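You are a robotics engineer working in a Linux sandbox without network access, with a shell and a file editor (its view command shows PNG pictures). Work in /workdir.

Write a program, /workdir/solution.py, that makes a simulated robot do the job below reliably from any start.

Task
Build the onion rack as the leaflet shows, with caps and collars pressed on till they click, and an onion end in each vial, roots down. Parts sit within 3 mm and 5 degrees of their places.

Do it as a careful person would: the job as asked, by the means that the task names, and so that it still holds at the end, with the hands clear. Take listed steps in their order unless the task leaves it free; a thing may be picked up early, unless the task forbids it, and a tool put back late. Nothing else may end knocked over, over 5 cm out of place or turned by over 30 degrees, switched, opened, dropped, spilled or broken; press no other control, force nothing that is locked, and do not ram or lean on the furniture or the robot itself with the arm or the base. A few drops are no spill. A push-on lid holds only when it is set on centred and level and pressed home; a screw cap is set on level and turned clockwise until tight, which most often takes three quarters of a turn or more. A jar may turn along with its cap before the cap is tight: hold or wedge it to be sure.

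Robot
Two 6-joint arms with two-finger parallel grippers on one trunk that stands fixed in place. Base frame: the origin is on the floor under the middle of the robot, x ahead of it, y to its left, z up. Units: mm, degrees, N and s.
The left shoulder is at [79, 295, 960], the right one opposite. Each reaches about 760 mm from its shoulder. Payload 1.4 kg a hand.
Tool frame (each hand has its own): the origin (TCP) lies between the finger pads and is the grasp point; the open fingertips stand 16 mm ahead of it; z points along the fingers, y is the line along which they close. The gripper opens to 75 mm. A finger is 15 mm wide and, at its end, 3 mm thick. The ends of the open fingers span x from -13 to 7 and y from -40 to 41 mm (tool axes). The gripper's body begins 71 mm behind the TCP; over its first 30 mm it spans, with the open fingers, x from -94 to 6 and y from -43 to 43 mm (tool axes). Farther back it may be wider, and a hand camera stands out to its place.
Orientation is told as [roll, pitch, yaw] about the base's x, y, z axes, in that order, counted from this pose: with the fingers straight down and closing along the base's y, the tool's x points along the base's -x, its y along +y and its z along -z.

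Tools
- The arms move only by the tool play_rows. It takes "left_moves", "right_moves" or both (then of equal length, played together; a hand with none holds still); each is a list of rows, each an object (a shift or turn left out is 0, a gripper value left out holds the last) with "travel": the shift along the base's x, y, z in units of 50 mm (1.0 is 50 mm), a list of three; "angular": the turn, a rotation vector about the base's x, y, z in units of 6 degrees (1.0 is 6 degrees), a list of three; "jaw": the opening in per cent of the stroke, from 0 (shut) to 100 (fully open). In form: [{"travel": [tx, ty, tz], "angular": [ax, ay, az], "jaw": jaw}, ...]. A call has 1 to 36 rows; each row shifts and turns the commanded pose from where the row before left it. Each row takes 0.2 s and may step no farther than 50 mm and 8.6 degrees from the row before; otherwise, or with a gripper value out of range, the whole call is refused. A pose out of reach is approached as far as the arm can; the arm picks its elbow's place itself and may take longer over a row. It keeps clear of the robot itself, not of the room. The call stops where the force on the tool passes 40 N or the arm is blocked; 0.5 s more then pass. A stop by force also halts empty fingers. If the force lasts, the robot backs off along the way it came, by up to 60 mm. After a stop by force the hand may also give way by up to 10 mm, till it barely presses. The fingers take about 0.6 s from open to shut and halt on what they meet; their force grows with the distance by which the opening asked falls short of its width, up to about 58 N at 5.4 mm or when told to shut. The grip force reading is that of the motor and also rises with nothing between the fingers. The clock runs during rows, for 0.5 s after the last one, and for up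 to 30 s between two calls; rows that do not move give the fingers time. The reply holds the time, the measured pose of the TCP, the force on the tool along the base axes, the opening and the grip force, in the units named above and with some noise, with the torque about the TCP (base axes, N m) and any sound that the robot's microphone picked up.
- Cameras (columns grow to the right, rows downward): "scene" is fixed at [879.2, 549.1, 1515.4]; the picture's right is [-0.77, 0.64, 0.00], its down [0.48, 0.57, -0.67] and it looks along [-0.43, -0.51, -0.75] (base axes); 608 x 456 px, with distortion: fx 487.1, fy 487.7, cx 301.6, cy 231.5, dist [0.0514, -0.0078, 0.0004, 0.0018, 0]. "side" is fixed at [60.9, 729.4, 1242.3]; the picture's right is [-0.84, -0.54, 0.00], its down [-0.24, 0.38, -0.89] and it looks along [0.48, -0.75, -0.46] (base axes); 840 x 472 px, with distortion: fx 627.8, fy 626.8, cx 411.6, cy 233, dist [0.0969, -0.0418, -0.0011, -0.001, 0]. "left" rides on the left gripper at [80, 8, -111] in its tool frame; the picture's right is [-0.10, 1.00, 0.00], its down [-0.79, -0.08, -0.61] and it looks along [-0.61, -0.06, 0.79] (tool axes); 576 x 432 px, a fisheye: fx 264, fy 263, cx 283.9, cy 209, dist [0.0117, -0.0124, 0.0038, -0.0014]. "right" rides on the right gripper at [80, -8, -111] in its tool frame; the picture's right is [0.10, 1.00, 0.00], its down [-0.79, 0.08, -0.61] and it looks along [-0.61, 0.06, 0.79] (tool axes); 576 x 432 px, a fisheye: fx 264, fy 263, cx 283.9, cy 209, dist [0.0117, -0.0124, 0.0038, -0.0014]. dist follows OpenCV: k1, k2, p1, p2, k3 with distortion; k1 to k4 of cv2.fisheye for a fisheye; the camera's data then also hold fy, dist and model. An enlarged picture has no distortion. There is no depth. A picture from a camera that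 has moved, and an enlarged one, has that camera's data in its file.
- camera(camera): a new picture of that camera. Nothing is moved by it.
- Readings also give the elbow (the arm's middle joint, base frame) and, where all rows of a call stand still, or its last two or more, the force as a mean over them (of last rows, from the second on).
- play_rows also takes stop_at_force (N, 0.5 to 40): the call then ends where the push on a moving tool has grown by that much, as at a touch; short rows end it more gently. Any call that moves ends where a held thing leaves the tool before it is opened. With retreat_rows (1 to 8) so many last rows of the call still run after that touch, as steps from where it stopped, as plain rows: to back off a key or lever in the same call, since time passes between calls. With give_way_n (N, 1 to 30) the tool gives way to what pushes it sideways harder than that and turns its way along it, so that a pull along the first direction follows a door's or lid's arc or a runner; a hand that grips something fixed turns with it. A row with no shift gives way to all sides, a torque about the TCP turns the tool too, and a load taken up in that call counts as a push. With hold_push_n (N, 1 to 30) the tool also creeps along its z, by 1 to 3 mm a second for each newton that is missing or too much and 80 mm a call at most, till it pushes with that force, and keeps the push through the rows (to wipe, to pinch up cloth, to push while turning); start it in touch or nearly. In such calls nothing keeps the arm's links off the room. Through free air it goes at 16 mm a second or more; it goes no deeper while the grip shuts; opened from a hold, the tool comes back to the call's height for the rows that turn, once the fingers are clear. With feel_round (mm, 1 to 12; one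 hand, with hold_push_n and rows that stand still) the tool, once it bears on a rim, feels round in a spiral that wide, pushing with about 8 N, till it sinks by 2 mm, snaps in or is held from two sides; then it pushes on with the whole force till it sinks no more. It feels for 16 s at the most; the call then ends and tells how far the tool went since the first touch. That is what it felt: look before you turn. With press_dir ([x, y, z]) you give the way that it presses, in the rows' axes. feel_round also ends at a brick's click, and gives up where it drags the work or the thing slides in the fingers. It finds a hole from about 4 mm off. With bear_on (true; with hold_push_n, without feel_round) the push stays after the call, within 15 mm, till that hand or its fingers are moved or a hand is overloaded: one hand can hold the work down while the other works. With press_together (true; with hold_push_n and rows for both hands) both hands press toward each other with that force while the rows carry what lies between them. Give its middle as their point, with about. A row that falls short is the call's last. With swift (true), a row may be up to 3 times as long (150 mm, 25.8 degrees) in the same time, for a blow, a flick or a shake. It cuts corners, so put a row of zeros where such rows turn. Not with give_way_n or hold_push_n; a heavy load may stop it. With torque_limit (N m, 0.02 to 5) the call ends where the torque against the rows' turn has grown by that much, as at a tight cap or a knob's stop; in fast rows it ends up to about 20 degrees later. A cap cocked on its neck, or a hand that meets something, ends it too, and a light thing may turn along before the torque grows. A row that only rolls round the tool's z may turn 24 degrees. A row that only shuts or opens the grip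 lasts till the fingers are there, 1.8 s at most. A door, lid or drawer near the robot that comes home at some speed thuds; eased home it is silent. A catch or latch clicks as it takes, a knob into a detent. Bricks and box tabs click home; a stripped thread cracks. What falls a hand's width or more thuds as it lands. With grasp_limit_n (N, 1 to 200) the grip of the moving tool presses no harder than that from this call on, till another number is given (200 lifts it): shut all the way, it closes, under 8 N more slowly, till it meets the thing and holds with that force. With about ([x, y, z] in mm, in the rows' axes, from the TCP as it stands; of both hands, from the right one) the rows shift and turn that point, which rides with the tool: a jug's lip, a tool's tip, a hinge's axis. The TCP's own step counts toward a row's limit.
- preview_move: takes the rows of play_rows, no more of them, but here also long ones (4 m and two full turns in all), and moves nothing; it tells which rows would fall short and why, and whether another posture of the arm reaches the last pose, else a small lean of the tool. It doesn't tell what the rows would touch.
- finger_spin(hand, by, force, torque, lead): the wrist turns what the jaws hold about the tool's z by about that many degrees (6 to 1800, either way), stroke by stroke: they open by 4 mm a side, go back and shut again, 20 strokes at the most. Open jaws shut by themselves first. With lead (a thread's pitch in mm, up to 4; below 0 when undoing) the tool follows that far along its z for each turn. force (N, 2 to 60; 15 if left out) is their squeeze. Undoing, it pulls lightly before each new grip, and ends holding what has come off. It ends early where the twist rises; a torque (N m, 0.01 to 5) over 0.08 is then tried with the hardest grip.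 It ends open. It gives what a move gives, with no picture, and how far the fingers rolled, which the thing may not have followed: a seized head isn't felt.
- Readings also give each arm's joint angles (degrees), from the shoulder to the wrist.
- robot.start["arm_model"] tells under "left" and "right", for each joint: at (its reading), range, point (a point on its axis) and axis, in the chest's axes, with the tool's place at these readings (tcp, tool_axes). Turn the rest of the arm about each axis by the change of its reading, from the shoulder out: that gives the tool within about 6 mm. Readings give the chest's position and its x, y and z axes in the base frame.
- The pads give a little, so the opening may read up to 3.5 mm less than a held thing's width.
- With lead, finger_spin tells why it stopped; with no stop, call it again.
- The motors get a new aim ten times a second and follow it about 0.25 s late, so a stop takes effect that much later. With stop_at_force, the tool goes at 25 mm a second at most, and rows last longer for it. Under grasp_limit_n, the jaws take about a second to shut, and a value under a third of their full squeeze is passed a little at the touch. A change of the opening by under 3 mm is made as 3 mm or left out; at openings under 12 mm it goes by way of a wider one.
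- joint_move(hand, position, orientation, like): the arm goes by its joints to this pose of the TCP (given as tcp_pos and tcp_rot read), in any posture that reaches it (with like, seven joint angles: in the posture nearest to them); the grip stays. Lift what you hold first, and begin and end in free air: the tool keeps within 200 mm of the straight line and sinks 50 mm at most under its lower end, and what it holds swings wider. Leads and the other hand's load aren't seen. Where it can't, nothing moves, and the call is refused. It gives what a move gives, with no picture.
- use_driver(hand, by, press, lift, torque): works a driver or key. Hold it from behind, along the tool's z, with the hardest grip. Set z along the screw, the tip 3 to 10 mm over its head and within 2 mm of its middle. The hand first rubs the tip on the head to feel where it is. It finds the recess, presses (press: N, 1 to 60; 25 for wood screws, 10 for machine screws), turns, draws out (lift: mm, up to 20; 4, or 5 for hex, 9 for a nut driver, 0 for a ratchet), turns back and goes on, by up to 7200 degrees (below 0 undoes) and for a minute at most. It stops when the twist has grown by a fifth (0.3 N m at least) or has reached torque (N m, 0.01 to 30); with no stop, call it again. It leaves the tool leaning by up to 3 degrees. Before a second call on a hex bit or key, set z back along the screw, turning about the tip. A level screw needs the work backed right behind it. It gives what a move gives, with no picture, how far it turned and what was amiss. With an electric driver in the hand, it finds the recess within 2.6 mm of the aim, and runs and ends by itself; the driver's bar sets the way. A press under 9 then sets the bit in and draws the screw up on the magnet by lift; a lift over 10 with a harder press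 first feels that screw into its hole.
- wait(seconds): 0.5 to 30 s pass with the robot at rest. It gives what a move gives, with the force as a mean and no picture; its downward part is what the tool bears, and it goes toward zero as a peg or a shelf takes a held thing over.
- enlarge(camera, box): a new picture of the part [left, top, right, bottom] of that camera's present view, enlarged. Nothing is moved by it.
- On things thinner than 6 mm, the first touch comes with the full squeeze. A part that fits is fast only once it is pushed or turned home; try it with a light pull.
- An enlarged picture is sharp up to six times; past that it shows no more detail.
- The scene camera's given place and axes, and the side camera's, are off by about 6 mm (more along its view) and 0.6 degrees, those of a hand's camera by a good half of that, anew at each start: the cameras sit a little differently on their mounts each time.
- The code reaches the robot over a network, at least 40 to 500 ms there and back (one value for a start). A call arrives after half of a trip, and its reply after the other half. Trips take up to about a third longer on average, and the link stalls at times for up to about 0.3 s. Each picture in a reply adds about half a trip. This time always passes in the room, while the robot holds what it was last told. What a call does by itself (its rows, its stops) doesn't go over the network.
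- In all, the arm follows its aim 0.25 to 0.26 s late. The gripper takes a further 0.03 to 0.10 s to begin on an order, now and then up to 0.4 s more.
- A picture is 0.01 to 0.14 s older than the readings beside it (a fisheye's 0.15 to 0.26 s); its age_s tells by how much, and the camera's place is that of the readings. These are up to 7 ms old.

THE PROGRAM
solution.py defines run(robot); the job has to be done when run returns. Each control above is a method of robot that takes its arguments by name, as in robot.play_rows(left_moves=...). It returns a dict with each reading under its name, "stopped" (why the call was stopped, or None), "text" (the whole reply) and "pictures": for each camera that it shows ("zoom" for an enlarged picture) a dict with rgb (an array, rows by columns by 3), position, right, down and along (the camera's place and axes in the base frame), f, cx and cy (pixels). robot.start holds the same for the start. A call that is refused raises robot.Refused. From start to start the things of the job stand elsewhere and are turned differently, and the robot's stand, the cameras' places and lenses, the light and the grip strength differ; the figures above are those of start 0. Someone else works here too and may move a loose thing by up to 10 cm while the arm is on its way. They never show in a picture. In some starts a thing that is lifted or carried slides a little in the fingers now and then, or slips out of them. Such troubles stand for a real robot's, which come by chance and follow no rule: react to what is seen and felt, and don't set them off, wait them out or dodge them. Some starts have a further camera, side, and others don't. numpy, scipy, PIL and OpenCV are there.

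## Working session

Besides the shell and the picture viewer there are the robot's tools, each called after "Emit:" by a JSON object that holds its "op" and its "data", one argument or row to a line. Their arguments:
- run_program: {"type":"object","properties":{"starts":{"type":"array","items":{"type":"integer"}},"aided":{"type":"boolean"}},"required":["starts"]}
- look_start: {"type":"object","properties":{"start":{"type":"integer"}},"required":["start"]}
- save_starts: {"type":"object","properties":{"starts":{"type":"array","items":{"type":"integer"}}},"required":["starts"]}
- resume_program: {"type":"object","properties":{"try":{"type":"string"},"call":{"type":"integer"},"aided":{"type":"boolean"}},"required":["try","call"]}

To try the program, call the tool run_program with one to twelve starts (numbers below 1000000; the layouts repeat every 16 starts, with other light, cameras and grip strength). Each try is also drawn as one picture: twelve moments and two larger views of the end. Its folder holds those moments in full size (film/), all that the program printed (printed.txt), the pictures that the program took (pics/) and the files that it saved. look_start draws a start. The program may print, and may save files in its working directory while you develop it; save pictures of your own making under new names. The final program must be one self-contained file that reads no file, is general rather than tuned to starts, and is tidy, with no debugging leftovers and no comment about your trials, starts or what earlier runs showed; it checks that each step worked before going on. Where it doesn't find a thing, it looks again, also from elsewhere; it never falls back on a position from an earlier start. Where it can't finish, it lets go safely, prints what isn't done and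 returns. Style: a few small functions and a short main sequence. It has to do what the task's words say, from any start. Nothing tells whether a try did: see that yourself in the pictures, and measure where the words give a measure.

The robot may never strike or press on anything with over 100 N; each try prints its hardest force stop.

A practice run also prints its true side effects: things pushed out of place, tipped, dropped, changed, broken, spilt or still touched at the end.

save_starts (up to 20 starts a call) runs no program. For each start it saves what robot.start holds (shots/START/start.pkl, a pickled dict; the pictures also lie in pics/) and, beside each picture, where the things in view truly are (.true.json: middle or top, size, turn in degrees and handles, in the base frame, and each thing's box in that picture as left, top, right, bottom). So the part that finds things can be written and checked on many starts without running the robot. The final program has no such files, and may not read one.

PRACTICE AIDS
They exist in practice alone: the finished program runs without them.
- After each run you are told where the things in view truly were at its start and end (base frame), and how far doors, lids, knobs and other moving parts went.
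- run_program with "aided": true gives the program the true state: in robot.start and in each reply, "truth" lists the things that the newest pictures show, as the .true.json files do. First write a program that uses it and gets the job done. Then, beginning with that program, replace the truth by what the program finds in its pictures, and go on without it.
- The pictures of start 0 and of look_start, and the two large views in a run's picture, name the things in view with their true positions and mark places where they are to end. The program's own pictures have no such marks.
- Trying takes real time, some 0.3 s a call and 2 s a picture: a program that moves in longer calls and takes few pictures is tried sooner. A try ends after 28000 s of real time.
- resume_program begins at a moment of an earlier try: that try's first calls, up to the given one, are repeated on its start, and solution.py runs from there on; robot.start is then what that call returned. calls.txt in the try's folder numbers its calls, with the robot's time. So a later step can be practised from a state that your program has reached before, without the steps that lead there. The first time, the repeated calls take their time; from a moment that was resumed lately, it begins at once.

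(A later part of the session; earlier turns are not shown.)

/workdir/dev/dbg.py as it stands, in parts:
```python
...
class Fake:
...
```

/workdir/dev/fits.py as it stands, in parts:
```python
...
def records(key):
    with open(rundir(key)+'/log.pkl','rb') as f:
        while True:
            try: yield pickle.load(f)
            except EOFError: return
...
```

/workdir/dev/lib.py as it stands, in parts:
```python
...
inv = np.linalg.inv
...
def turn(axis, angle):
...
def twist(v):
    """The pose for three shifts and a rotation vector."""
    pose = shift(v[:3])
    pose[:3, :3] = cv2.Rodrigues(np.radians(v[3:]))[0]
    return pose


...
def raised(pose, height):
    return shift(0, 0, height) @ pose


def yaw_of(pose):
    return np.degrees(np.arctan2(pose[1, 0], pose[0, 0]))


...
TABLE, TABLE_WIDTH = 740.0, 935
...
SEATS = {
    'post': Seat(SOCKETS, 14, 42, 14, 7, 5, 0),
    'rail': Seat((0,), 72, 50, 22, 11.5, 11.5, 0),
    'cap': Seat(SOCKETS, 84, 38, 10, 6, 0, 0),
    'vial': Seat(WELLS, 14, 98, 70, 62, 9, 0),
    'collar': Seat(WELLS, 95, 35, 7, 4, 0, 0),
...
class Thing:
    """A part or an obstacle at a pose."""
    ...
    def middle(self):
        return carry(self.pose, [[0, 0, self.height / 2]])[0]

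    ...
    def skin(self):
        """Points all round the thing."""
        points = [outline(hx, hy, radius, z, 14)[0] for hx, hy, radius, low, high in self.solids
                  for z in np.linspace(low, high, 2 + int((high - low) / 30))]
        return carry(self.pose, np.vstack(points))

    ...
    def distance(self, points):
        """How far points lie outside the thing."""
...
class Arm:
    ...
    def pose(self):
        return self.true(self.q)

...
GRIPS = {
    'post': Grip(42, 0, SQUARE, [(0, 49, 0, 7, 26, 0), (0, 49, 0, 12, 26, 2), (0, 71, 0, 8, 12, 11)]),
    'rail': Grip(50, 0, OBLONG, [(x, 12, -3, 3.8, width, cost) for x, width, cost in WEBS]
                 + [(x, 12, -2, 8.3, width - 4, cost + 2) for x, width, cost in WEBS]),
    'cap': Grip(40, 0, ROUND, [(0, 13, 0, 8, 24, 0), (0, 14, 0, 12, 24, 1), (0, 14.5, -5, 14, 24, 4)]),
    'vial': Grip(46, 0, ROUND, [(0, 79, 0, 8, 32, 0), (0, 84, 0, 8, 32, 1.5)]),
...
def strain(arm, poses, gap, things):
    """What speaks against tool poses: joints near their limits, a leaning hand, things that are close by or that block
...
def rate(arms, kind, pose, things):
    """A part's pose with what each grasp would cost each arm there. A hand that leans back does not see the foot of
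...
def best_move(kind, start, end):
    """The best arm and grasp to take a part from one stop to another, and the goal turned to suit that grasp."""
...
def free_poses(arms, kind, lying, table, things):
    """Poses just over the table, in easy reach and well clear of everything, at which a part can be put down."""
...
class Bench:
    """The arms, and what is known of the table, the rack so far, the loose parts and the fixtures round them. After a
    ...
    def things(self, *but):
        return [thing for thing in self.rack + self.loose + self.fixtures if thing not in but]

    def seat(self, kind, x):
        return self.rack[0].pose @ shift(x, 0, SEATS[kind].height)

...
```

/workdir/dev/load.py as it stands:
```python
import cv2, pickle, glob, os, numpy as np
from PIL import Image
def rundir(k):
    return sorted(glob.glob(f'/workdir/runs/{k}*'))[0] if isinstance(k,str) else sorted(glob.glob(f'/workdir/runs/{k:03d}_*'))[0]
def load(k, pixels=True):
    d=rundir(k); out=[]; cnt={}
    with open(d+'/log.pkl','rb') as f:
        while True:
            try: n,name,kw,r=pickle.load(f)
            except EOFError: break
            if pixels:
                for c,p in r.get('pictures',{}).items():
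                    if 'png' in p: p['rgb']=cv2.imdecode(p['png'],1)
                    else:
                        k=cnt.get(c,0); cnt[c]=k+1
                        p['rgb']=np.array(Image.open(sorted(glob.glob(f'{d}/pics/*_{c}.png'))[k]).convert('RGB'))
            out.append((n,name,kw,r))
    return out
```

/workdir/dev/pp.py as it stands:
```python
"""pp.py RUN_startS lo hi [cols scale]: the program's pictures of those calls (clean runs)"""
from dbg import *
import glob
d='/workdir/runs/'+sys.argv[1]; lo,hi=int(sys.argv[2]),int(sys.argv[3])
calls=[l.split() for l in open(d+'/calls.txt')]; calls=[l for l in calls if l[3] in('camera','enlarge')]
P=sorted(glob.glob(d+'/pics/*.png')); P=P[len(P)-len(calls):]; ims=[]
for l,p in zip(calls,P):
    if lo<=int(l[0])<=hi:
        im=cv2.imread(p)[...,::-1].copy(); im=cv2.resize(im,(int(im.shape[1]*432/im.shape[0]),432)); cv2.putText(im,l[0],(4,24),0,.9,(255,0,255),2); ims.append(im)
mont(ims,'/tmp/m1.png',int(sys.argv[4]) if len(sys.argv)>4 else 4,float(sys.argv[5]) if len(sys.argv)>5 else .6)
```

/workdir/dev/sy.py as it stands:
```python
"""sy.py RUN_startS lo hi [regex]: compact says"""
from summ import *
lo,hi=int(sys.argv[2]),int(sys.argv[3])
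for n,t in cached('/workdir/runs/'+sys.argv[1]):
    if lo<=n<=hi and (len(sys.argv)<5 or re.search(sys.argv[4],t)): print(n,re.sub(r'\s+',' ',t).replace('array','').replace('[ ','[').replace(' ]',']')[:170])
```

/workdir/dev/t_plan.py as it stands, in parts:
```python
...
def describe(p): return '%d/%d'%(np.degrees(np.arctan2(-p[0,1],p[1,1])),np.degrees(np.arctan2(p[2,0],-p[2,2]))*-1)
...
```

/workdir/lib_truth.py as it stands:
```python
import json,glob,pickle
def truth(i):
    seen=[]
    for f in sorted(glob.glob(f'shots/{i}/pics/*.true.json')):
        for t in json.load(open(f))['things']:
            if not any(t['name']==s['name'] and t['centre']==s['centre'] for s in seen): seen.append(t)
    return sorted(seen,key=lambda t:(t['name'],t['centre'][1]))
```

View /workdir/runs/041_start208/film.png

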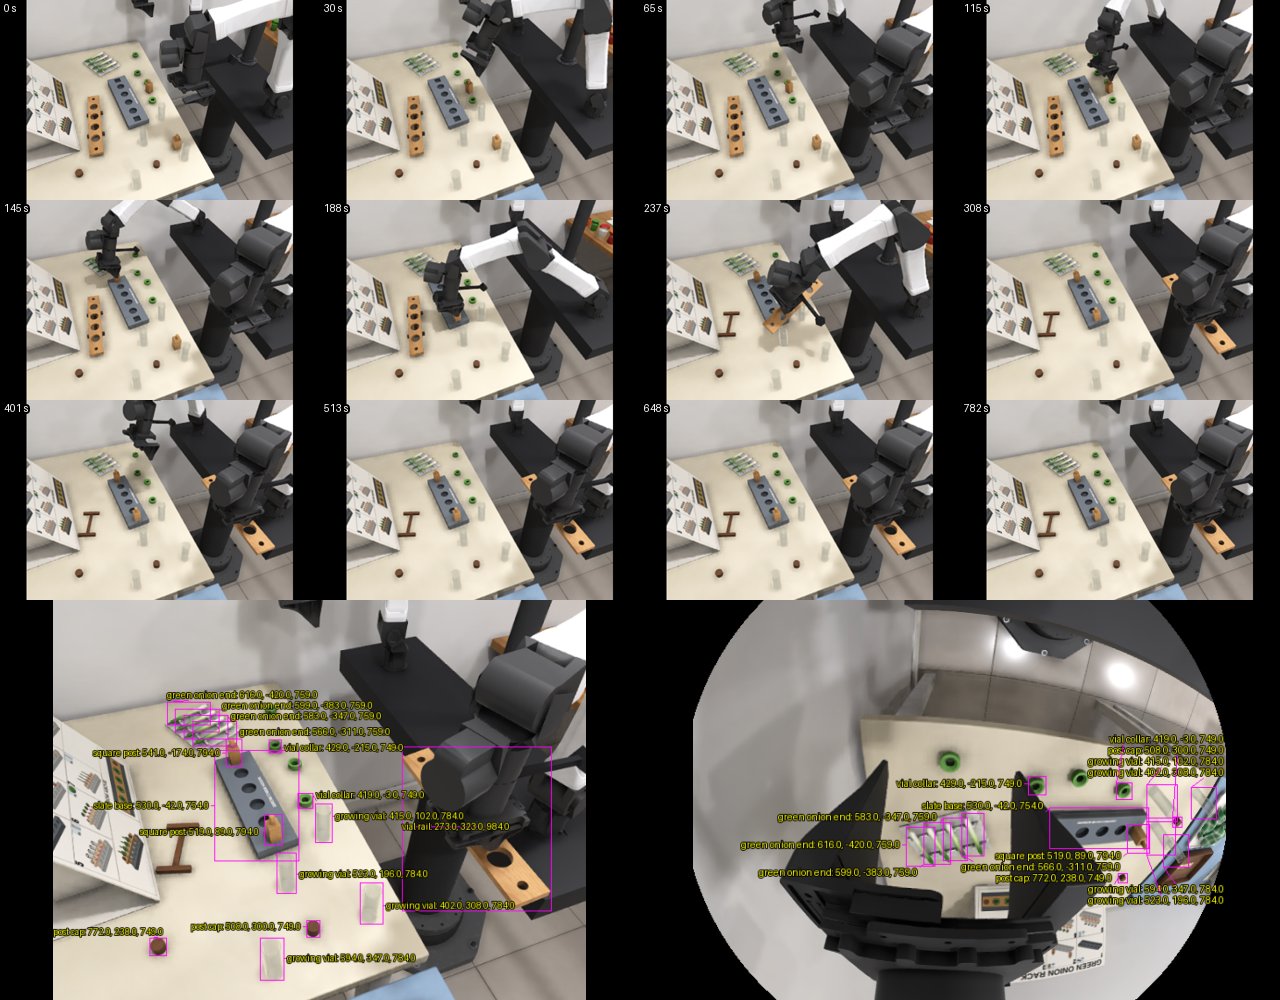

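```bash
cd /workdir/dev; export OMP_NUM_THREADS=1 OPENBLAS_NUM_THREADS=1; for k in 028_start128 028_start144 029_start96 039_start192; do echo == $k; python3 sy.py $k 100 350 'PLAN rail|picked|sight|set down|TROUBLE|CHECK rail' | awk '/PLAN rail/{f=1} f{print} /CHECK rail/{exit}' | sed -E 's/ t=[0-9]+ cpu [0-9]+//; s/moved \[[^]]*\] //; s/rack [0-9.]+ \[[^]]*\]//' | cut -c1-135; done
```

```text
== 028_start128
103 PLAN rail left final [687 42 757] -> [532 -41 812] cost 25.8 pitch 42>42 hold [56.7 7.8 12.8]
111  picked: share 0.82 gap 21.3 load [8.4 -1.6 -6.8] true (([11.1, -2.7, -6.1]), 35)
113 TROUBLE the rail cannot be put in as it now sits in the hand
113  sight load 0.82 [-4.5 0.1 13.4 -0.5 -34. 0.4]  tilt 33 true (([0.2, -0.7, -1.1]), 34)
163  set down rail load 0.91 [-0.1 0.1 0.1 -0.1 -0.2 -0.] true (([1.4, -0.1, 0.]), 0)
163 PLAN rail left final [570 270 746] -> [532 -41 812] cost 12.4 pitch 30>30 hold [-0. -7.6 18.2]
172  picked: share 0.87 gap 21.3 load [1.7 0. 0.9] true (([0.7, 0.8, -3.8]), 15)
174 TROUBLE the rail cannot be put in as it now sits in the hand
174  sight load 0.78 [-2.7 -0.4 3.8 -0.2 -15.9 0.2]  tilt 16 true (([0.7, 0.1, -0.4]), 16)
224  set down rail load 0.84 [-0.5 0. 1.5 -0. -3.6 -0.] true (([-0.6, 5.3, -5.1]), 0)
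224 PLAN rail left final [525 255 746] -> [532 -42 812] cost 13.0 pitch 21>21 hold [56. 5.8 19.]
233  picked: share 0.85 gap 23.8 load [1. 0. 0.7] true (([0.2, 0.5, -0.9]), 1)
235  sight load 0.80 [-0.1 -0.5 0.5 -0.2 0.2 0.3]  tilt 1 true (([0. , -0.2, 0.2]), 1)
237  sight load 0.80 [0.1 0. 0. -0. -0.2 0.]  tilt 1 true (([0.8, -0.7, 0.]), 1)
245  CHECK rail 0.89 [0.7 0.1 0.1 -0.2 0.7 0.2] true (([1., 0., 0.]), 0) calls 1 ok
== 028_start144
103 PLAN rail left final [687 42 757] -> [532 -42 812] cost 25.6 pitch 42>42 hold [56.7 7.8 12.8]
111  picked: share 0.86 gap 21.4 load [7.4 -1.6 -5.8] true (([6.4, -2.4, -5.5]), 32)
113 TROUBLE the rail cannot be put in as it now sits in the hand
113  sight load 0.88 [-3.3 0.2 10.9 -0.3 -30.3 0.]  tilt 30 true (([-0. , -0.3, -0.2]), 30)
163  set down rail load 0.93 [-0.1 0. 0.1 0. 0.4 -0.] true (([-0.2, 0.3, 0.]), 0)
163 PLAN rail left final [570 270 746] -> [532 -41 812] cost 18.5 pitch 30>30 hold [-0.8 -7.5 18.2]
172  picked: share 0.91 gap 21.8 load [0.6 -1.1 0.5] true (([0.5, -0.5, -3.5]), 14)
174 TROUBLE the rail cannot be put in as it now sits in the hand
174  sight load 0.84 [-1.5 0.4 4.2 -0. -15.2 -0.1]  tilt 15 true (([0.3, -0.7, 0.]), 15)
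224  set down rail load 0.93 [-0.5 -0. 1.6 0.1 -3.7 -0.1] true (([-1.6, 3.7, -5.1]), 0)
224 PLAN rail left final [525 255 746] -> [532 -42 812] cost 12.5 pitch 21>21 hold [56. 5.8 19.]
233  picked: share 0.90 gap 23.8 load [-0.6 0. 0.5] true (([-0.5, 0.8, -1.3]), 1)
235  sight load 0.85 [1.1 -0.3 3.9 -1.2 -4.6 0.4]  tilt 5 true (([-0.4, 0.2, -0.2]), 5)
237  sight load 0.87 [-0. 0. 0.1 -0. -0.1 -0.]  tilt 0 true (([-0.4, -0.6, -0.6]), 0)
245  CHECK rail 0.86 [-0.1 0. -0.1 -0.2 0.9 -0.1] true (([-1., -0., -0.]), 0) calls 1 ok
== 029_start96
103 PLAN rail left final [688 40 758] -> [532 -41 811] cost 27.1 pitch 42>42 hold [56.7 7.8 12.8]
111  picked: share 0.86 gap 22.1 load [8.5 -1.6 -7.1] true (([10.2, -2.1, -5.7]), 27)
113 TROUBLE the rail cannot be put in as it now sits in the hand
113  sight load 0.86 [-3.5 0.1 11.4 -0.3 -26. 0.4]  tilt 26 true (([-0.3, -0.7, -0.5]), 26)
163  set down rail load 0.92 [-0.4 0.1 0.5 0.1 -1.8 -0.] true (([-1. , 1.7, -5.2]), 0)
163 PLAN rail left final [570 270 746] -> [532 -42 812] cost 18.9 pitch 30>30 hold [-0.8 -7.5 18.2]
172  picked: share 0.92 gap 21.8 load [0.7 -1.1 0.1] true (([-0.1, -0.2, -4.7]), 14)
174 TROUBLE the rail cannot be put in as it now sits in the hand
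174  sight load 0.85 [-1.8 0.3 4.7 -0. -14.9 0.1]  tilt 15 true (([0.6, -0.7, 0.7]), 15)
224  set down rail load 0.92 [0. -0. 0.1 -0. 0. 0.] true (([-1.5, -0.7, 0.]), 0)
224 PLAN rail left final [525 255 746] -> [532 -42 812] cost 12.7 pitch 24>24 hold [56. 6.2 18.8]
233  picked: share 0.91 gap 23.8 load [0.5 0. -0.2] true (([-0.5, -0.2, -2.7]), 2)
235  sight load 0.82 [-0.2 -0.5 2.1 -0.5 -2.3 0.3]  tilt 2 true (([0.6, -0.5, -0.2]), 2)
237  sight load 0.84 [0.1 0. 0.1 -0.1 0.1 0.]  tilt 1 true (([0.9, 0.3, 0.1]), 0)
245  CHECK rail 0.90 [0.9 -0.1 0.3 -0.1 0.4 -0.1] true (([1., 0., -0.]), 0) calls 1 ok
== 039_start192
103 PLAN rail left final [688 40 758] -> [532 -42 812] cost 26.2 pitch 42>42 hold [56.7 7.8 12.8]
111  picked: share 0.82 gap 21.2 load [7.6 -1.6 -8.2] true (([9.6, -3.7, -6.7]), 33)
113 TROUBLE the rail cannot be put in as it now sits in the hand
113  sight load 0.81 [-3.8 0. 14. -0.5 -32.1 -0.]  tilt 32 true (([-0.9, -0.5, 0.2]), 32)
163  set down rail load 0.88 [-0.5 0.2 1. -0.2 -2.6 0.1] true (([4. , -0.4, 0.]), 0)
163 PLAN rail left final [570 270 746] -> [532 -42 812] cost 12.8 pitch 30>30 hold [-0. -7.6 18.2]
172  picked: share 0.85 gap 21.6 load [0.1 0. 0.7] true (([-0.9, -0.2, -4.4]), 15)
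173 TROUBLE the rail slipped out of the fingers
214 PLAN rail left final [569 254 745] -> [531 -42 812] cost 17.6 pitch 33>33 hold [0. 8.2 17.9]
223  picked: share 0.86 gap 21.6 load [0.4 -0. 0.7] true (([-0.3, 0.3, -3.9]), 19)
225 TROUBLE the rail cannot be put in as it now sits in the hand
225  sight load 0.78 [-1.7 -0.5 4.4 -0.2 -18.5 -0.2]  tilt 19 true (([-1.2, -0.8, 0.8]), 19)
275  set down rail load 0.89 [0. -0.2 0.1 -0.2 0.2 -0.1] true (([-1. , -1.3, 0.]), 0)
275 PLAN rail left final [540 255 746] -> [532 -42 812] cost 13.2 pitch 21>21 hold [-56. -5.8 19.]
284  picked: share 0.86 gap 24.0 load [0.6 0. 1.] true (([-1.8, 0.8, -0.7]), 0)
285 TROUBLE the rail slipped out of the fingers
326 PLAN rail left final [535 253 746] -> [532 -42 812] cost 19.1 pitch 24>24 hold [56. 6.2 18.8]
335  picked: share 0.81 gap 22.4 load [0.9 0. 0.2] true (([-0.4, -1. , -6.5]), 7)
337  sight load 0.79 [0.1 0.2 7. -3.8 -6.2 1.5]  tilt 7 true (([-0.1, 0. , 1.]), 7)
339  sight load 0.79 [0.1 -0.2 0.1 -0.1 -0.4 -0.1]  tilt 1 true (([-0.4, 0.1, 0.]), 1)
347  CHECK rail 0.92 [0.3 0.7 -0.2 -0.1 0.8 -0.3] true (([0., 0., 0.]), 0) calls 1 ok
```

```bash
cd /workdir/dev; export OMP_NUM_THREADS=1 OPENBLAS_NUM_THREADS=1; python3 pp.py 041_start208 104 116 3 0.9; cat t_plan.py | head -50
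```

```text
from dbg import *
import pickle,time,os
from lib_truth import truth
kinds={'slate base':'base','square post':'post','vial rail':'rail','growing vial':'vial','green onion end':'onion','post cap':'cap','vial collar':'collar'}
def scene(i):
    os.chdir('/workdir'); T=truth(i); st=pickle.load(open(f'shots/{i}/start.pkl','rb')); things=[]
    for t in T:
        k=kinds[t['name']]; P=shift(t['centre'])@turn('z',t['yaw'])
        if k=='onion': P=P@turn('x',-90)
        things.append(Thing(k,P@shift(0,0,-SHAPES[k][-1][4]/2)))
    b=Bench(Fake(st)); b.rack=[t for t in things if t.kind=='base']; b.loose=[t for t in things if t.kind!='base']
    b.table=Thing('table',shift(560,-60,740),[(270,460,0,-100,100)])
    b.fixtures+=[s for p in b.loose if p.kind in STANDS for s in stands_under(p)]
    return b
def describe(p): return '%d/%d'%(np.degrees(np.arctan2(-p[0,1],p[1,1])),np.degrees(np.arctan2(p[2,0],-p[2,2]))*-1)
if __name__=='__main__':
  for i in map(int,sys.argv[1:]) if len(sys.argv)>1 else range(16):
    b=scene(i); out=[]; t0=time.time()
    for kind in (SEATS if not os.environ.get("K") else os.environ["K"].split()):
        out.append('|'+kind)
        for _ in range(10):
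            if not b.vacant(kind) or not any(p.kind==kind for p in b.loose): break
            try: p,m,final=plan(b,kind)
            except Trouble as e: out.append('XXX'); break
            out.append('%s%s%.0f(%s>%s)'%('' if final else '*',m.arm.side[0],m.cost,describe(p.pose@m.grasp),describe(m.goal@m.grasp)))
            b.loose.remove(p); (b.rack if final else b.loose).append(Thing(kind,m.goal if final else raised(m.goal,-3)))
    print(i,*out,'%.1fs'%(time.time()-t0),flush=True)
```

View /tmp/m1.png

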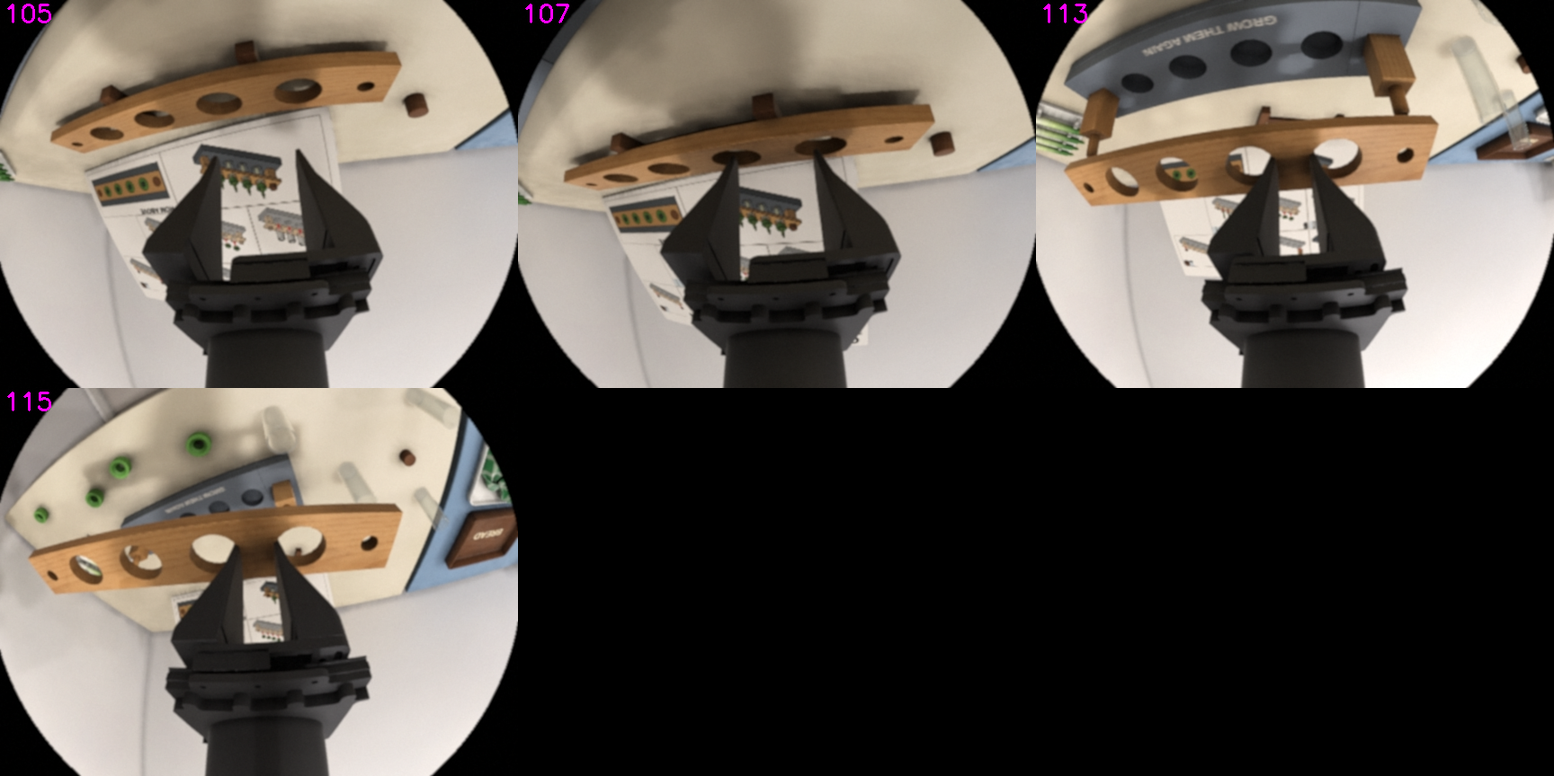

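```bash
cd /workdir/dev; export OMP_NUM_THREADS=1 OPENBLAS_NUM_THREADS=1; cat > t83.py <<'E'
"""states of the bench at the first put-down of the rail in layout 0"""
from t_plan import *
from fits import records
def state(key,stock=2):
    st=None; cal={}; k=0; load=None; src=None
    for n,name,kw,r in records(key):
        if st is None: st=r; b=Bench(Fake(st))
        if name!='note': continue
        if kw.get('what')=='cal':
            a=b.arms[kw['side']=='right']; a.zero,a.flex,a.mount,a.foot,a.offset=kw['zero'],kw['flex'],kw['mount'],kw['foot'],kw['offset']
        if kw.get('what')=='align' and kw['things'][0][0]=='rail':
            if list(kw['spread'])==[3,3,1,1.5,1.5,2]:
                if load is None or load[2]!=n or kw['share']>load[1]: load=(Thing('rail',inv(kw['tool'])@kw['move']@kw['things'][0][1]),kw['share'],n)
            elif list(kw['spread'])[:2]==[6,6]: src=kw['move']@kw['things'][0][1]
        if kw.get('what')=='stock':
            k+=1
            if k==stock:
                T=[Thing(*t) for t in kw['things']]; b.rack=T[:kw['rack']]
                b.loose=[t for t in T[kw['rack']:] if t.kind in SEATS]; b.fixtures=[t for t in T[kw['rack']:] if t.kind not in SEATS]
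                b.table=Thing('table',*kw['table']); b.arms[0].load=load[0]; b.arms[0].source=src
                return b
def space(pose,b): return min(t.distance(Thing('rail',pose).skin*[1,1,0]+[0,0,TABLE+4]).min() for t in b.things())
if __name__=='__main__':
  for key in '028_start128','028_start144','029_start96','039_start192':
    b=state(key); arm=b.arms[0]; grip=GRIPS['rail']; pickle.dump(b,open('/tmp/st_%s.pkl'%key,'wb'))
    print(key,'table',b.table.skin.min(0)[:2],b.table.skin.max(0)[:2],'rel pitch',describe(inv(arm.load.pose)), [(t.kind,*t.middle[:2].astype(int).tolist()) for t in b.loose if t.middle[1]>0])
    for p in free_poses([arm],'rail',False,b.table,b.things())+[raised(arm.source,3)]:
        c=[]
        for lean in 0,12,25,32,38,45,-12,-25,-32,-38,-45:
            G=p@turn('z',[0,180])@twist(np.r_[0,0,0,lean*arm.load.pose[1,:3]]); G[:,2,3]+=25*abs(np.sin(np.radians(lean)))
            c.append(strain(arm,raised(G,3)@inv(arm.load.pose),grip.gap,b.things()).min())
        stop=rate(b.arms,'rail',p,b.things()); end=rate(b.arms,'rail',b.seat('rail',0),b.things()); m=best_move('rail',stop,end)
        print('  ',p[:2,3].astype(int),'yaw %.0f space %.0f'%(yaw_of(p),space(p,b)),np.round(c),'onward %.0f'%m.cost,describe(p@m.grasp),m.grasp[0,3].round())
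E
timeout 500 python3 t83.py | cut -c1-200
```

```text
Traceback (most recent call last):
  File "/workdir/dev/t83.py", line 25, in <module>
    b=state(key); arm=b.arms[0]; grip=GRIPS['rail']; pickle.dump(b,open('/tmp/st_%s.pkl'%key,'wb'))
  File "/workdir/dev/t83.py", line 7, in state
    if st is None: st=r; b=Bench(Fake(st))
                           ~~~~~^^^^^^^^^^
  File "/workdir/dev/lib.py", line 1076, in __init__
    self.arms = [Arm(robot, side) for side in ('left', 'right')]
                 ~~~^^^^^^^^^^^^^
  File "/workdir/dev/lib.py", line 506, in __init__
    self.mount = self.given_mount = inv(self.reading) @ View(self.reply['pictures'][side]).pose
                                                        ~~~~^^^^^^^^^^^^^^^^^^^^^^^^^^^^^^
  File "/workdir/dev/lib.py", line 286, in __init__
    self.rgb = picture['rgb']
               ~~~~~~~^^^^^^^
KeyError: 'rgb'
```

```bash
cd /workdir/dev; export OMP_NUM_THREADS=1 OPENBLAS_NUM_THREADS=1; sed -i "s/        if st is None: st=r; b=Bench(Fake(st))/        if st is None:\n            st=r\n            for p in st['pictures'].values(): p['rgb']=cv2.imdecode(p['png'],1)\n            b=Bench(Fake(st))/" t83.py; timeout 500 python3 t83.py 2>\&1 | cut -c1-220
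```

```text
028_start128 table [ 335. -525.] [830. 405.] rel pitch -89/8 [('cap', 509, 301), ('cap', 774, 241), ('vial', 416, 101), ('vial', 525, 195), ('vial', 403, 310), ('vial', 597, 353)]
   [585 300] yaw 0 space 12 [inf  3.  4.  4.  5.  6.  3. 34. 35. 36. inf] onward 16 90/29 -0.0
   [570 270] yaw 20 space 13 [37.  5.  5.  5.  5.  6. inf inf inf inf inf] onward 11 -70/29 0.0
   [686  42] yaw 84 space 0 [inf inf inf inf inf inf inf inf inf inf inf] onward 26 -13/41 57.0
028_start144 table [ 335. -525.] [830. 410.] rel pitch -90/11 [('cap', 509, 301), ('cap', 773, 240), ('vial', 416, 100), ('vial', 523, 195), ('vial', 597, 351), ('vial', 402, 308)]
   [570 270] yaw 20 space 13 [37.  5.  4.  5.  5.  6. inf inf inf inf inf] onward 17 -78/29 1.0
   [687  42] yaw 84 space 0 [inf inf inf inf inf inf inf inf inf inf inf] onward 26 -13/41 57.0
029_start96 table [ 335. -525.] [830. 410.] rel pitch -89/16 [('cap', 509, 300), ('cap', 775, 240), ('vial', 416, 101), ('vial', 525, 195), ('vial', 597, 350), ('vial', 402, 308)]
   [570 270] yaw 20 space 13 [inf 36.  4.  4.  5.  5. inf inf inf inf inf] onward 18 -78/29 1.0
   [687  42] yaw 84 space 0 [inf inf inf inf inf inf inf inf inf inf inf] onward 27 -13/41 57.0
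039_start192 table [ 335. -525.] [830. 410.] rel pitch -90/10 [('cap', 509, 300), ('cap', 774, 240), ('vial', 415, 100), ('vial', 525, 194), ('vial', 402, 309), ('vial', 598, 352)]
   [570 270] yaw 20 space 12 [37.  5.  4.  5.  5.  6. inf inf inf inf inf] onward 12 -70/29 0.0
   [686  41] yaw 84 space 0 [inf inf inf inf inf inf inf inf inf inf inf] onward 26 -13/41 57.0
```

```bash
cd /workdir && ls && wc -l src/* && cat src/5_plan.py
```

```text
__pycache__
build.sh
cases
dev
lib_truth.py
mont.py
old
pics
runs
shots
solution.py
src
start0
   96 src/1_geometry.py
  159 src/2_parts.py
  183 src/3_vision.py
  246 src/4_arm.py
  169 src/5_plan.py
  209 src/6_find.py
  187 src/7_survey.py
  279 src/8_handle.py
   97 src/9_job.py
 1625 total


# ---------------------------------------------------------------- planning grasps and ways

Grip = namedtuple('Grip', 'gap shut headings holds')
ROUND, SQUARE = np.arange(0, 360, 10)[:, None], np.arange(0, 360, 10).reshape(4, 9)
OBLONG = np.array([[82, 90, 98], [262, 270, 278]])
WEBS = [(0, 28.5, 0), (-56, 28.5, 2), (56, 28.5, 2), (-125.5, 55, 30), (125.5, 55, 30)]
# The fingers close from gap to shut: all the way on hard parts, only a little under its width on an onion. Headings in
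# one column are alike by the part's symmetry. A hold is x and z in the part, x and z in the tool, the part's width
# there and what speaks against it. The rail is held by a web beside one of its wide holes, deep or by the fingertips.
GRIPS = {
    'post': Grip(42, 0, SQUARE, [(0, 49, 0, 7, 26, 0), (0, 49, 0, 12, 26, 2), (0, 71, 0, 8, 12, 11)]),
    'rail': Grip(50, 0, OBLONG, [(x, 12, -3, 3.8, width, cost) for x, width, cost in WEBS]
                 + [(x, 12, -2, 8.3, width - 4, cost + 2) for x, width, cost in WEBS]),
    'cap': Grip(40, 0, ROUND, [(0, 13, 0, 8, 24, 0), (0, 14, 0, 12, 24, 1), (0, 14.5, -5, 14, 24, 4)]),
    'vial': Grip(46, 0, ROUND, [(0, 79, 0, 8, 32, 0), (0, 84, 0, 8, 32, 1.5)]),
    'collar': Grip(48, 0, ROUND, [(0, 15, 0, 8, 34, 0), (0, 16, 0, 12, 34, 2)]),
    'onion': Grip(28, 9, ROUND, [(0, 72, 0, z, 11, cost) for z, cost in ((9, 0), (11.5, 0.5), (13, 1), (14, 2))]),
}
PITCHES = np.r_[-120:121:3, 55]  # at 55, the camera just clears the table beside a cap


def hand_balls(gap):
    """Balls, each (x, y, z, radius) in tool axes, that fill the hand and its camera."""
    balls = [(88, y, -120, 14) for y in (-10, 10)] + [(x, 0, -123, 9) for x in (25, 45, 65)]
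    balls += [(x, y, -72, 19) for x in (-84, -57, -31, -5) for y in (-32, 0, 32)]
    balls += [(-43, 0, z, radius) for z, radius in ((-105, 38), (-140, 38), (-190, 52))]
    for z, back, radius in (14.7, 6.5, 1.3), (8, 13, 1.8), (0, 20, 2.5), (-10, 29, 4), (-22, 40, 7), (-44, 85, 13):
        for x in np.linspace(6.5 - radius, radius - back, 3 + int(back / 20)):
            balls += [(x, side * (gap / 2 + radius), z, radius) for side in (-1, 1)]
    return np.array(balls, float)


def room(poses, balls, things):
    """How far each ball, at each pose, is from the table and the things."""
    centres = carry(poses, balls[:, :3])
    distance = centres[..., 2] - TABLE
    for thing in things:
        distance = np.minimum(distance, thing.distance(centres))
    return distance - balls[:, 3]


@lru_cache
def grasps(kind):
    """The tool poses, in a part's axes, that hold it, and what speaks against each; both as [symmetry, grasp]."""
    grip, poses, costs = GRIPS[kind], [], []
    for x, z, side, depth, width, cost in grip.holds:
        poses.append(tool_pose([x, 0, z], grip.headings[..., None], PITCHES) @ shift(-side, 0, -depth))
        balls = hand_balls(width + 0.5)
        fouled = (Thing(kind, np.eye(4)).distance(carry(poses[-1], balls[:, :3])) < balls[:, 3]).any(-1)
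        if kind == 'rail':
            slant = np.maximum(PITCHES - 24, 0) / 8
            poses[-1][0] = shift(np.outer(-1 - 0.9 * slant, Y)) @ poses[-1][0]
            poses[-1][1] = turn('z', 180) @ poses[-1][0]
            fouled[:] = np.abs(PITCHES - 27) > 27
            cost = cost + slant ** 2 + 4 * (grip.headings[..., None] % 90 > 0)
        costs.append(np.where(fouled, np.inf, cost))
    count = len(grip.headings)
    return np.stack(poses, 2).reshape(count, -1, 4, 4), np.stack(costs, 2).reshape(count, -1)


def strain(arm, poses, gap, things):
    """What speaks against tool poses: joints near their limits, a leaning hand, things that are close by or that block
    the camera's view, and a likeness to poses at which something went wrong."""
    costs = np.full(len(poses), np.inf)
    usable = np.flatnonzero((inverse(inv(arm.foot) @ poses)[1] > -30) & (poses[:, 2, 2] < 0.3))
    q, slack = arm.solve(poses[usable])
    slack = np.minimum(slack, arm.solve(raised(poses[usable], 40))[1] + 6)
    usable, q, slack = (values[slack > 0] for values in (usable, q, slack))
    poses = poses[usable]
    free = room(poses, hand_balls(gap), things)
    eyes, spots = (raised(poses, 25) @ arm.mount)[:, :3, 3], carry(poses, [8 * Z])[:, 0]
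    unlike = [(((poses - pose) / [0.3, 0.3, 0.3, 40]) ** 2).sum((1, 2)) for pose in arm.mishaps]
    costs[usable] = (np.where(free.min(-1) > 0.5, 0.5 * np.exp(-np.maximum(free, 0) / 4).sum(-1), np.inf)
                     + 6 * np.exp(-slack / 8) + 20 * (slack < 2) + (q[:, 4] / 50) ** 2 + (q[:, 5] / 70) ** 2
                     + ((poses[:, 2, 0] + 0.25) / 0.5) ** 2 + 10 * np.maximum(poses[:, 2, 2] + 0.3, 0)
                     + 30 * np.any([thing.hides(eyes, spots, 1) for thing in things], 0)
                     + 6 * np.exp(np.negative(unlike)).sum(0))
    return costs


Stop = namedtuple('Stop', 'pose costs')
Move = namedtuple('Move', 'cost arm grasp goal')


def rate(arms, kind, pose, things):
    """A part's pose with what each grasp would cost each arm there. A hand that leans back does not see the foot of
    an upright part."""
    poses, costs = grasps(kind)
    costs = costs + 30 * (poses[..., 2, 0] > 0.3) * (not lies(kind, pose))
    usable = np.isfinite(costs)
    near = [thing for thing in things if thing.distance(pose[None, :3, 3])[0] < 330]
    rated = {arm: costs.copy() for arm in arms}
    for arm in arms:
        rated[arm][usable] += strain(arm, pose @ poses[usable], GRIPS[kind].gap, near)
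    return Stop(pose, rated)


def best_move(kind, start, end):
    """The best arm and grasp to take a part from one stop to another, and the goal turned to suit that grasp."""
    moves = []
    for arm in start.costs:
        first, second = start.costs[arm], end.costs[arm]
        total = first.min(0) + second.min(0)
        k = total.argmin()
        poses = grasps(kind)[0][:, k]
        grasp = poses[first[:, k].argmin()]
        moves.append(Move(total[k], arm, grasp, end.pose @ poses[second[:, k].argmin()] @ inv(grasp)))
    return min(moves, key=lambda move: move.cost)


def free_poses(arms, kind, lying, table, things):
    """Poses just over the table, in easy reach and well clear of everything, at which a part can be put down."""
    cells = grid((150, 800), (-720, 560), 5, TABLE + 4)
    clear = np.min([thing.distance(cells) for thing in things] + [-table.distance(cells) - 10], 0)
    spots = cells[6:90:3, ::3].reshape(-1, 3) - 4 * Z
    poses = []
    for yaw in range(0, 360, 30) if lying else {'rail': range(0, 180, 20), 'post': range(0, 90, 30)}.get(kind, [0]):
        points = spots[:, None] + Thing(kind, resting(kind, yaw, lying)).skin
        space = sample(clear, (points - cells[0, 0])[..., 1::-1] / 5).min(1)
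        for arm in arms:
            merit = np.minimum(space, 55) - 0.1 * np.abs(norm(spots[:, :2] - arm.foot[:2, 3], axis=1) - 380)
            merit[space < 12] = -np.inf
            for _ in range(3):
                if np.isfinite(merit.max()):
                    spot = spots[merit.argmax()]
                    poses.append(shift(spot + 3 * Z) @ resting(kind, yaw, lying))
                    merit[norm(spots - spot, axis=1) < 70] = -np.inf
    return poses


def bulk(arm):
    """Balls in tool axes that fill the hand, as wide as it is or will be, and its load."""
    balls = hand_balls(max(arm.gap, arm.jaw * FULL_GAP / 100))
    return np.vstack([balls, np.pad(arm.load.skin, ((0, 0), (0, 1)))]) if arm.load else balls


def travel(arm, pose, things):
    """Takes the hand, with its load, up, over the things and down to a pose."""
    balls, start = bulk(arm), arm.true(arm.target)

    def way(height, straight, paces):
        above = [raised(end, max(0, height - room(end, balls, []).min())) for end in (start, pose)]
        legs = zip((start, *above), (*above, pose), paces, (True, straight, True))
        return np.clip(np.vstack([arm.route(*leg) for leg in legs]), *(LIMITS - arm.lag))

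    def shortfall(path):
        poses = arm.true(path)
        free = room(poses, balls, things).min(1)
        wanted = [free[end] + 0.25 * norm(poses[:, :2, 3] - poses[end, :2, 3], axis=1) for end in (0, -1)]
        jump = np.abs(np.diff(path, axis=0)).max()
        return max(0, (np.minimum(np.minimum(*wanted), 20) - free).max() - 1) + 100 * (jump > 8)

    best = (np.inf,)
    for height, straight in product(range(100, 300, 20), (False, True)):
        best = min(best, (shortfall(way(height, straight, (8, 8, 8))), height, straight))
        if best[0] == 0:
            break
    path = way(*best[1:], (25, 40, 25))
    if not arm.play([*path, path[-1], path[-1]]) and norm(gap_between(arm.pose, pose)) > 25:
        raise Trouble(f'the {arm.side} arm was stopped on its way')
    arm.rest()


def park(arm, things):
    pose = tool_pose([270, arm.sign * 380, 1000], 0, 0)
    if norm(gap_between(arm.pose, pose)) > 30:
        travel(arm, pose, things)
```

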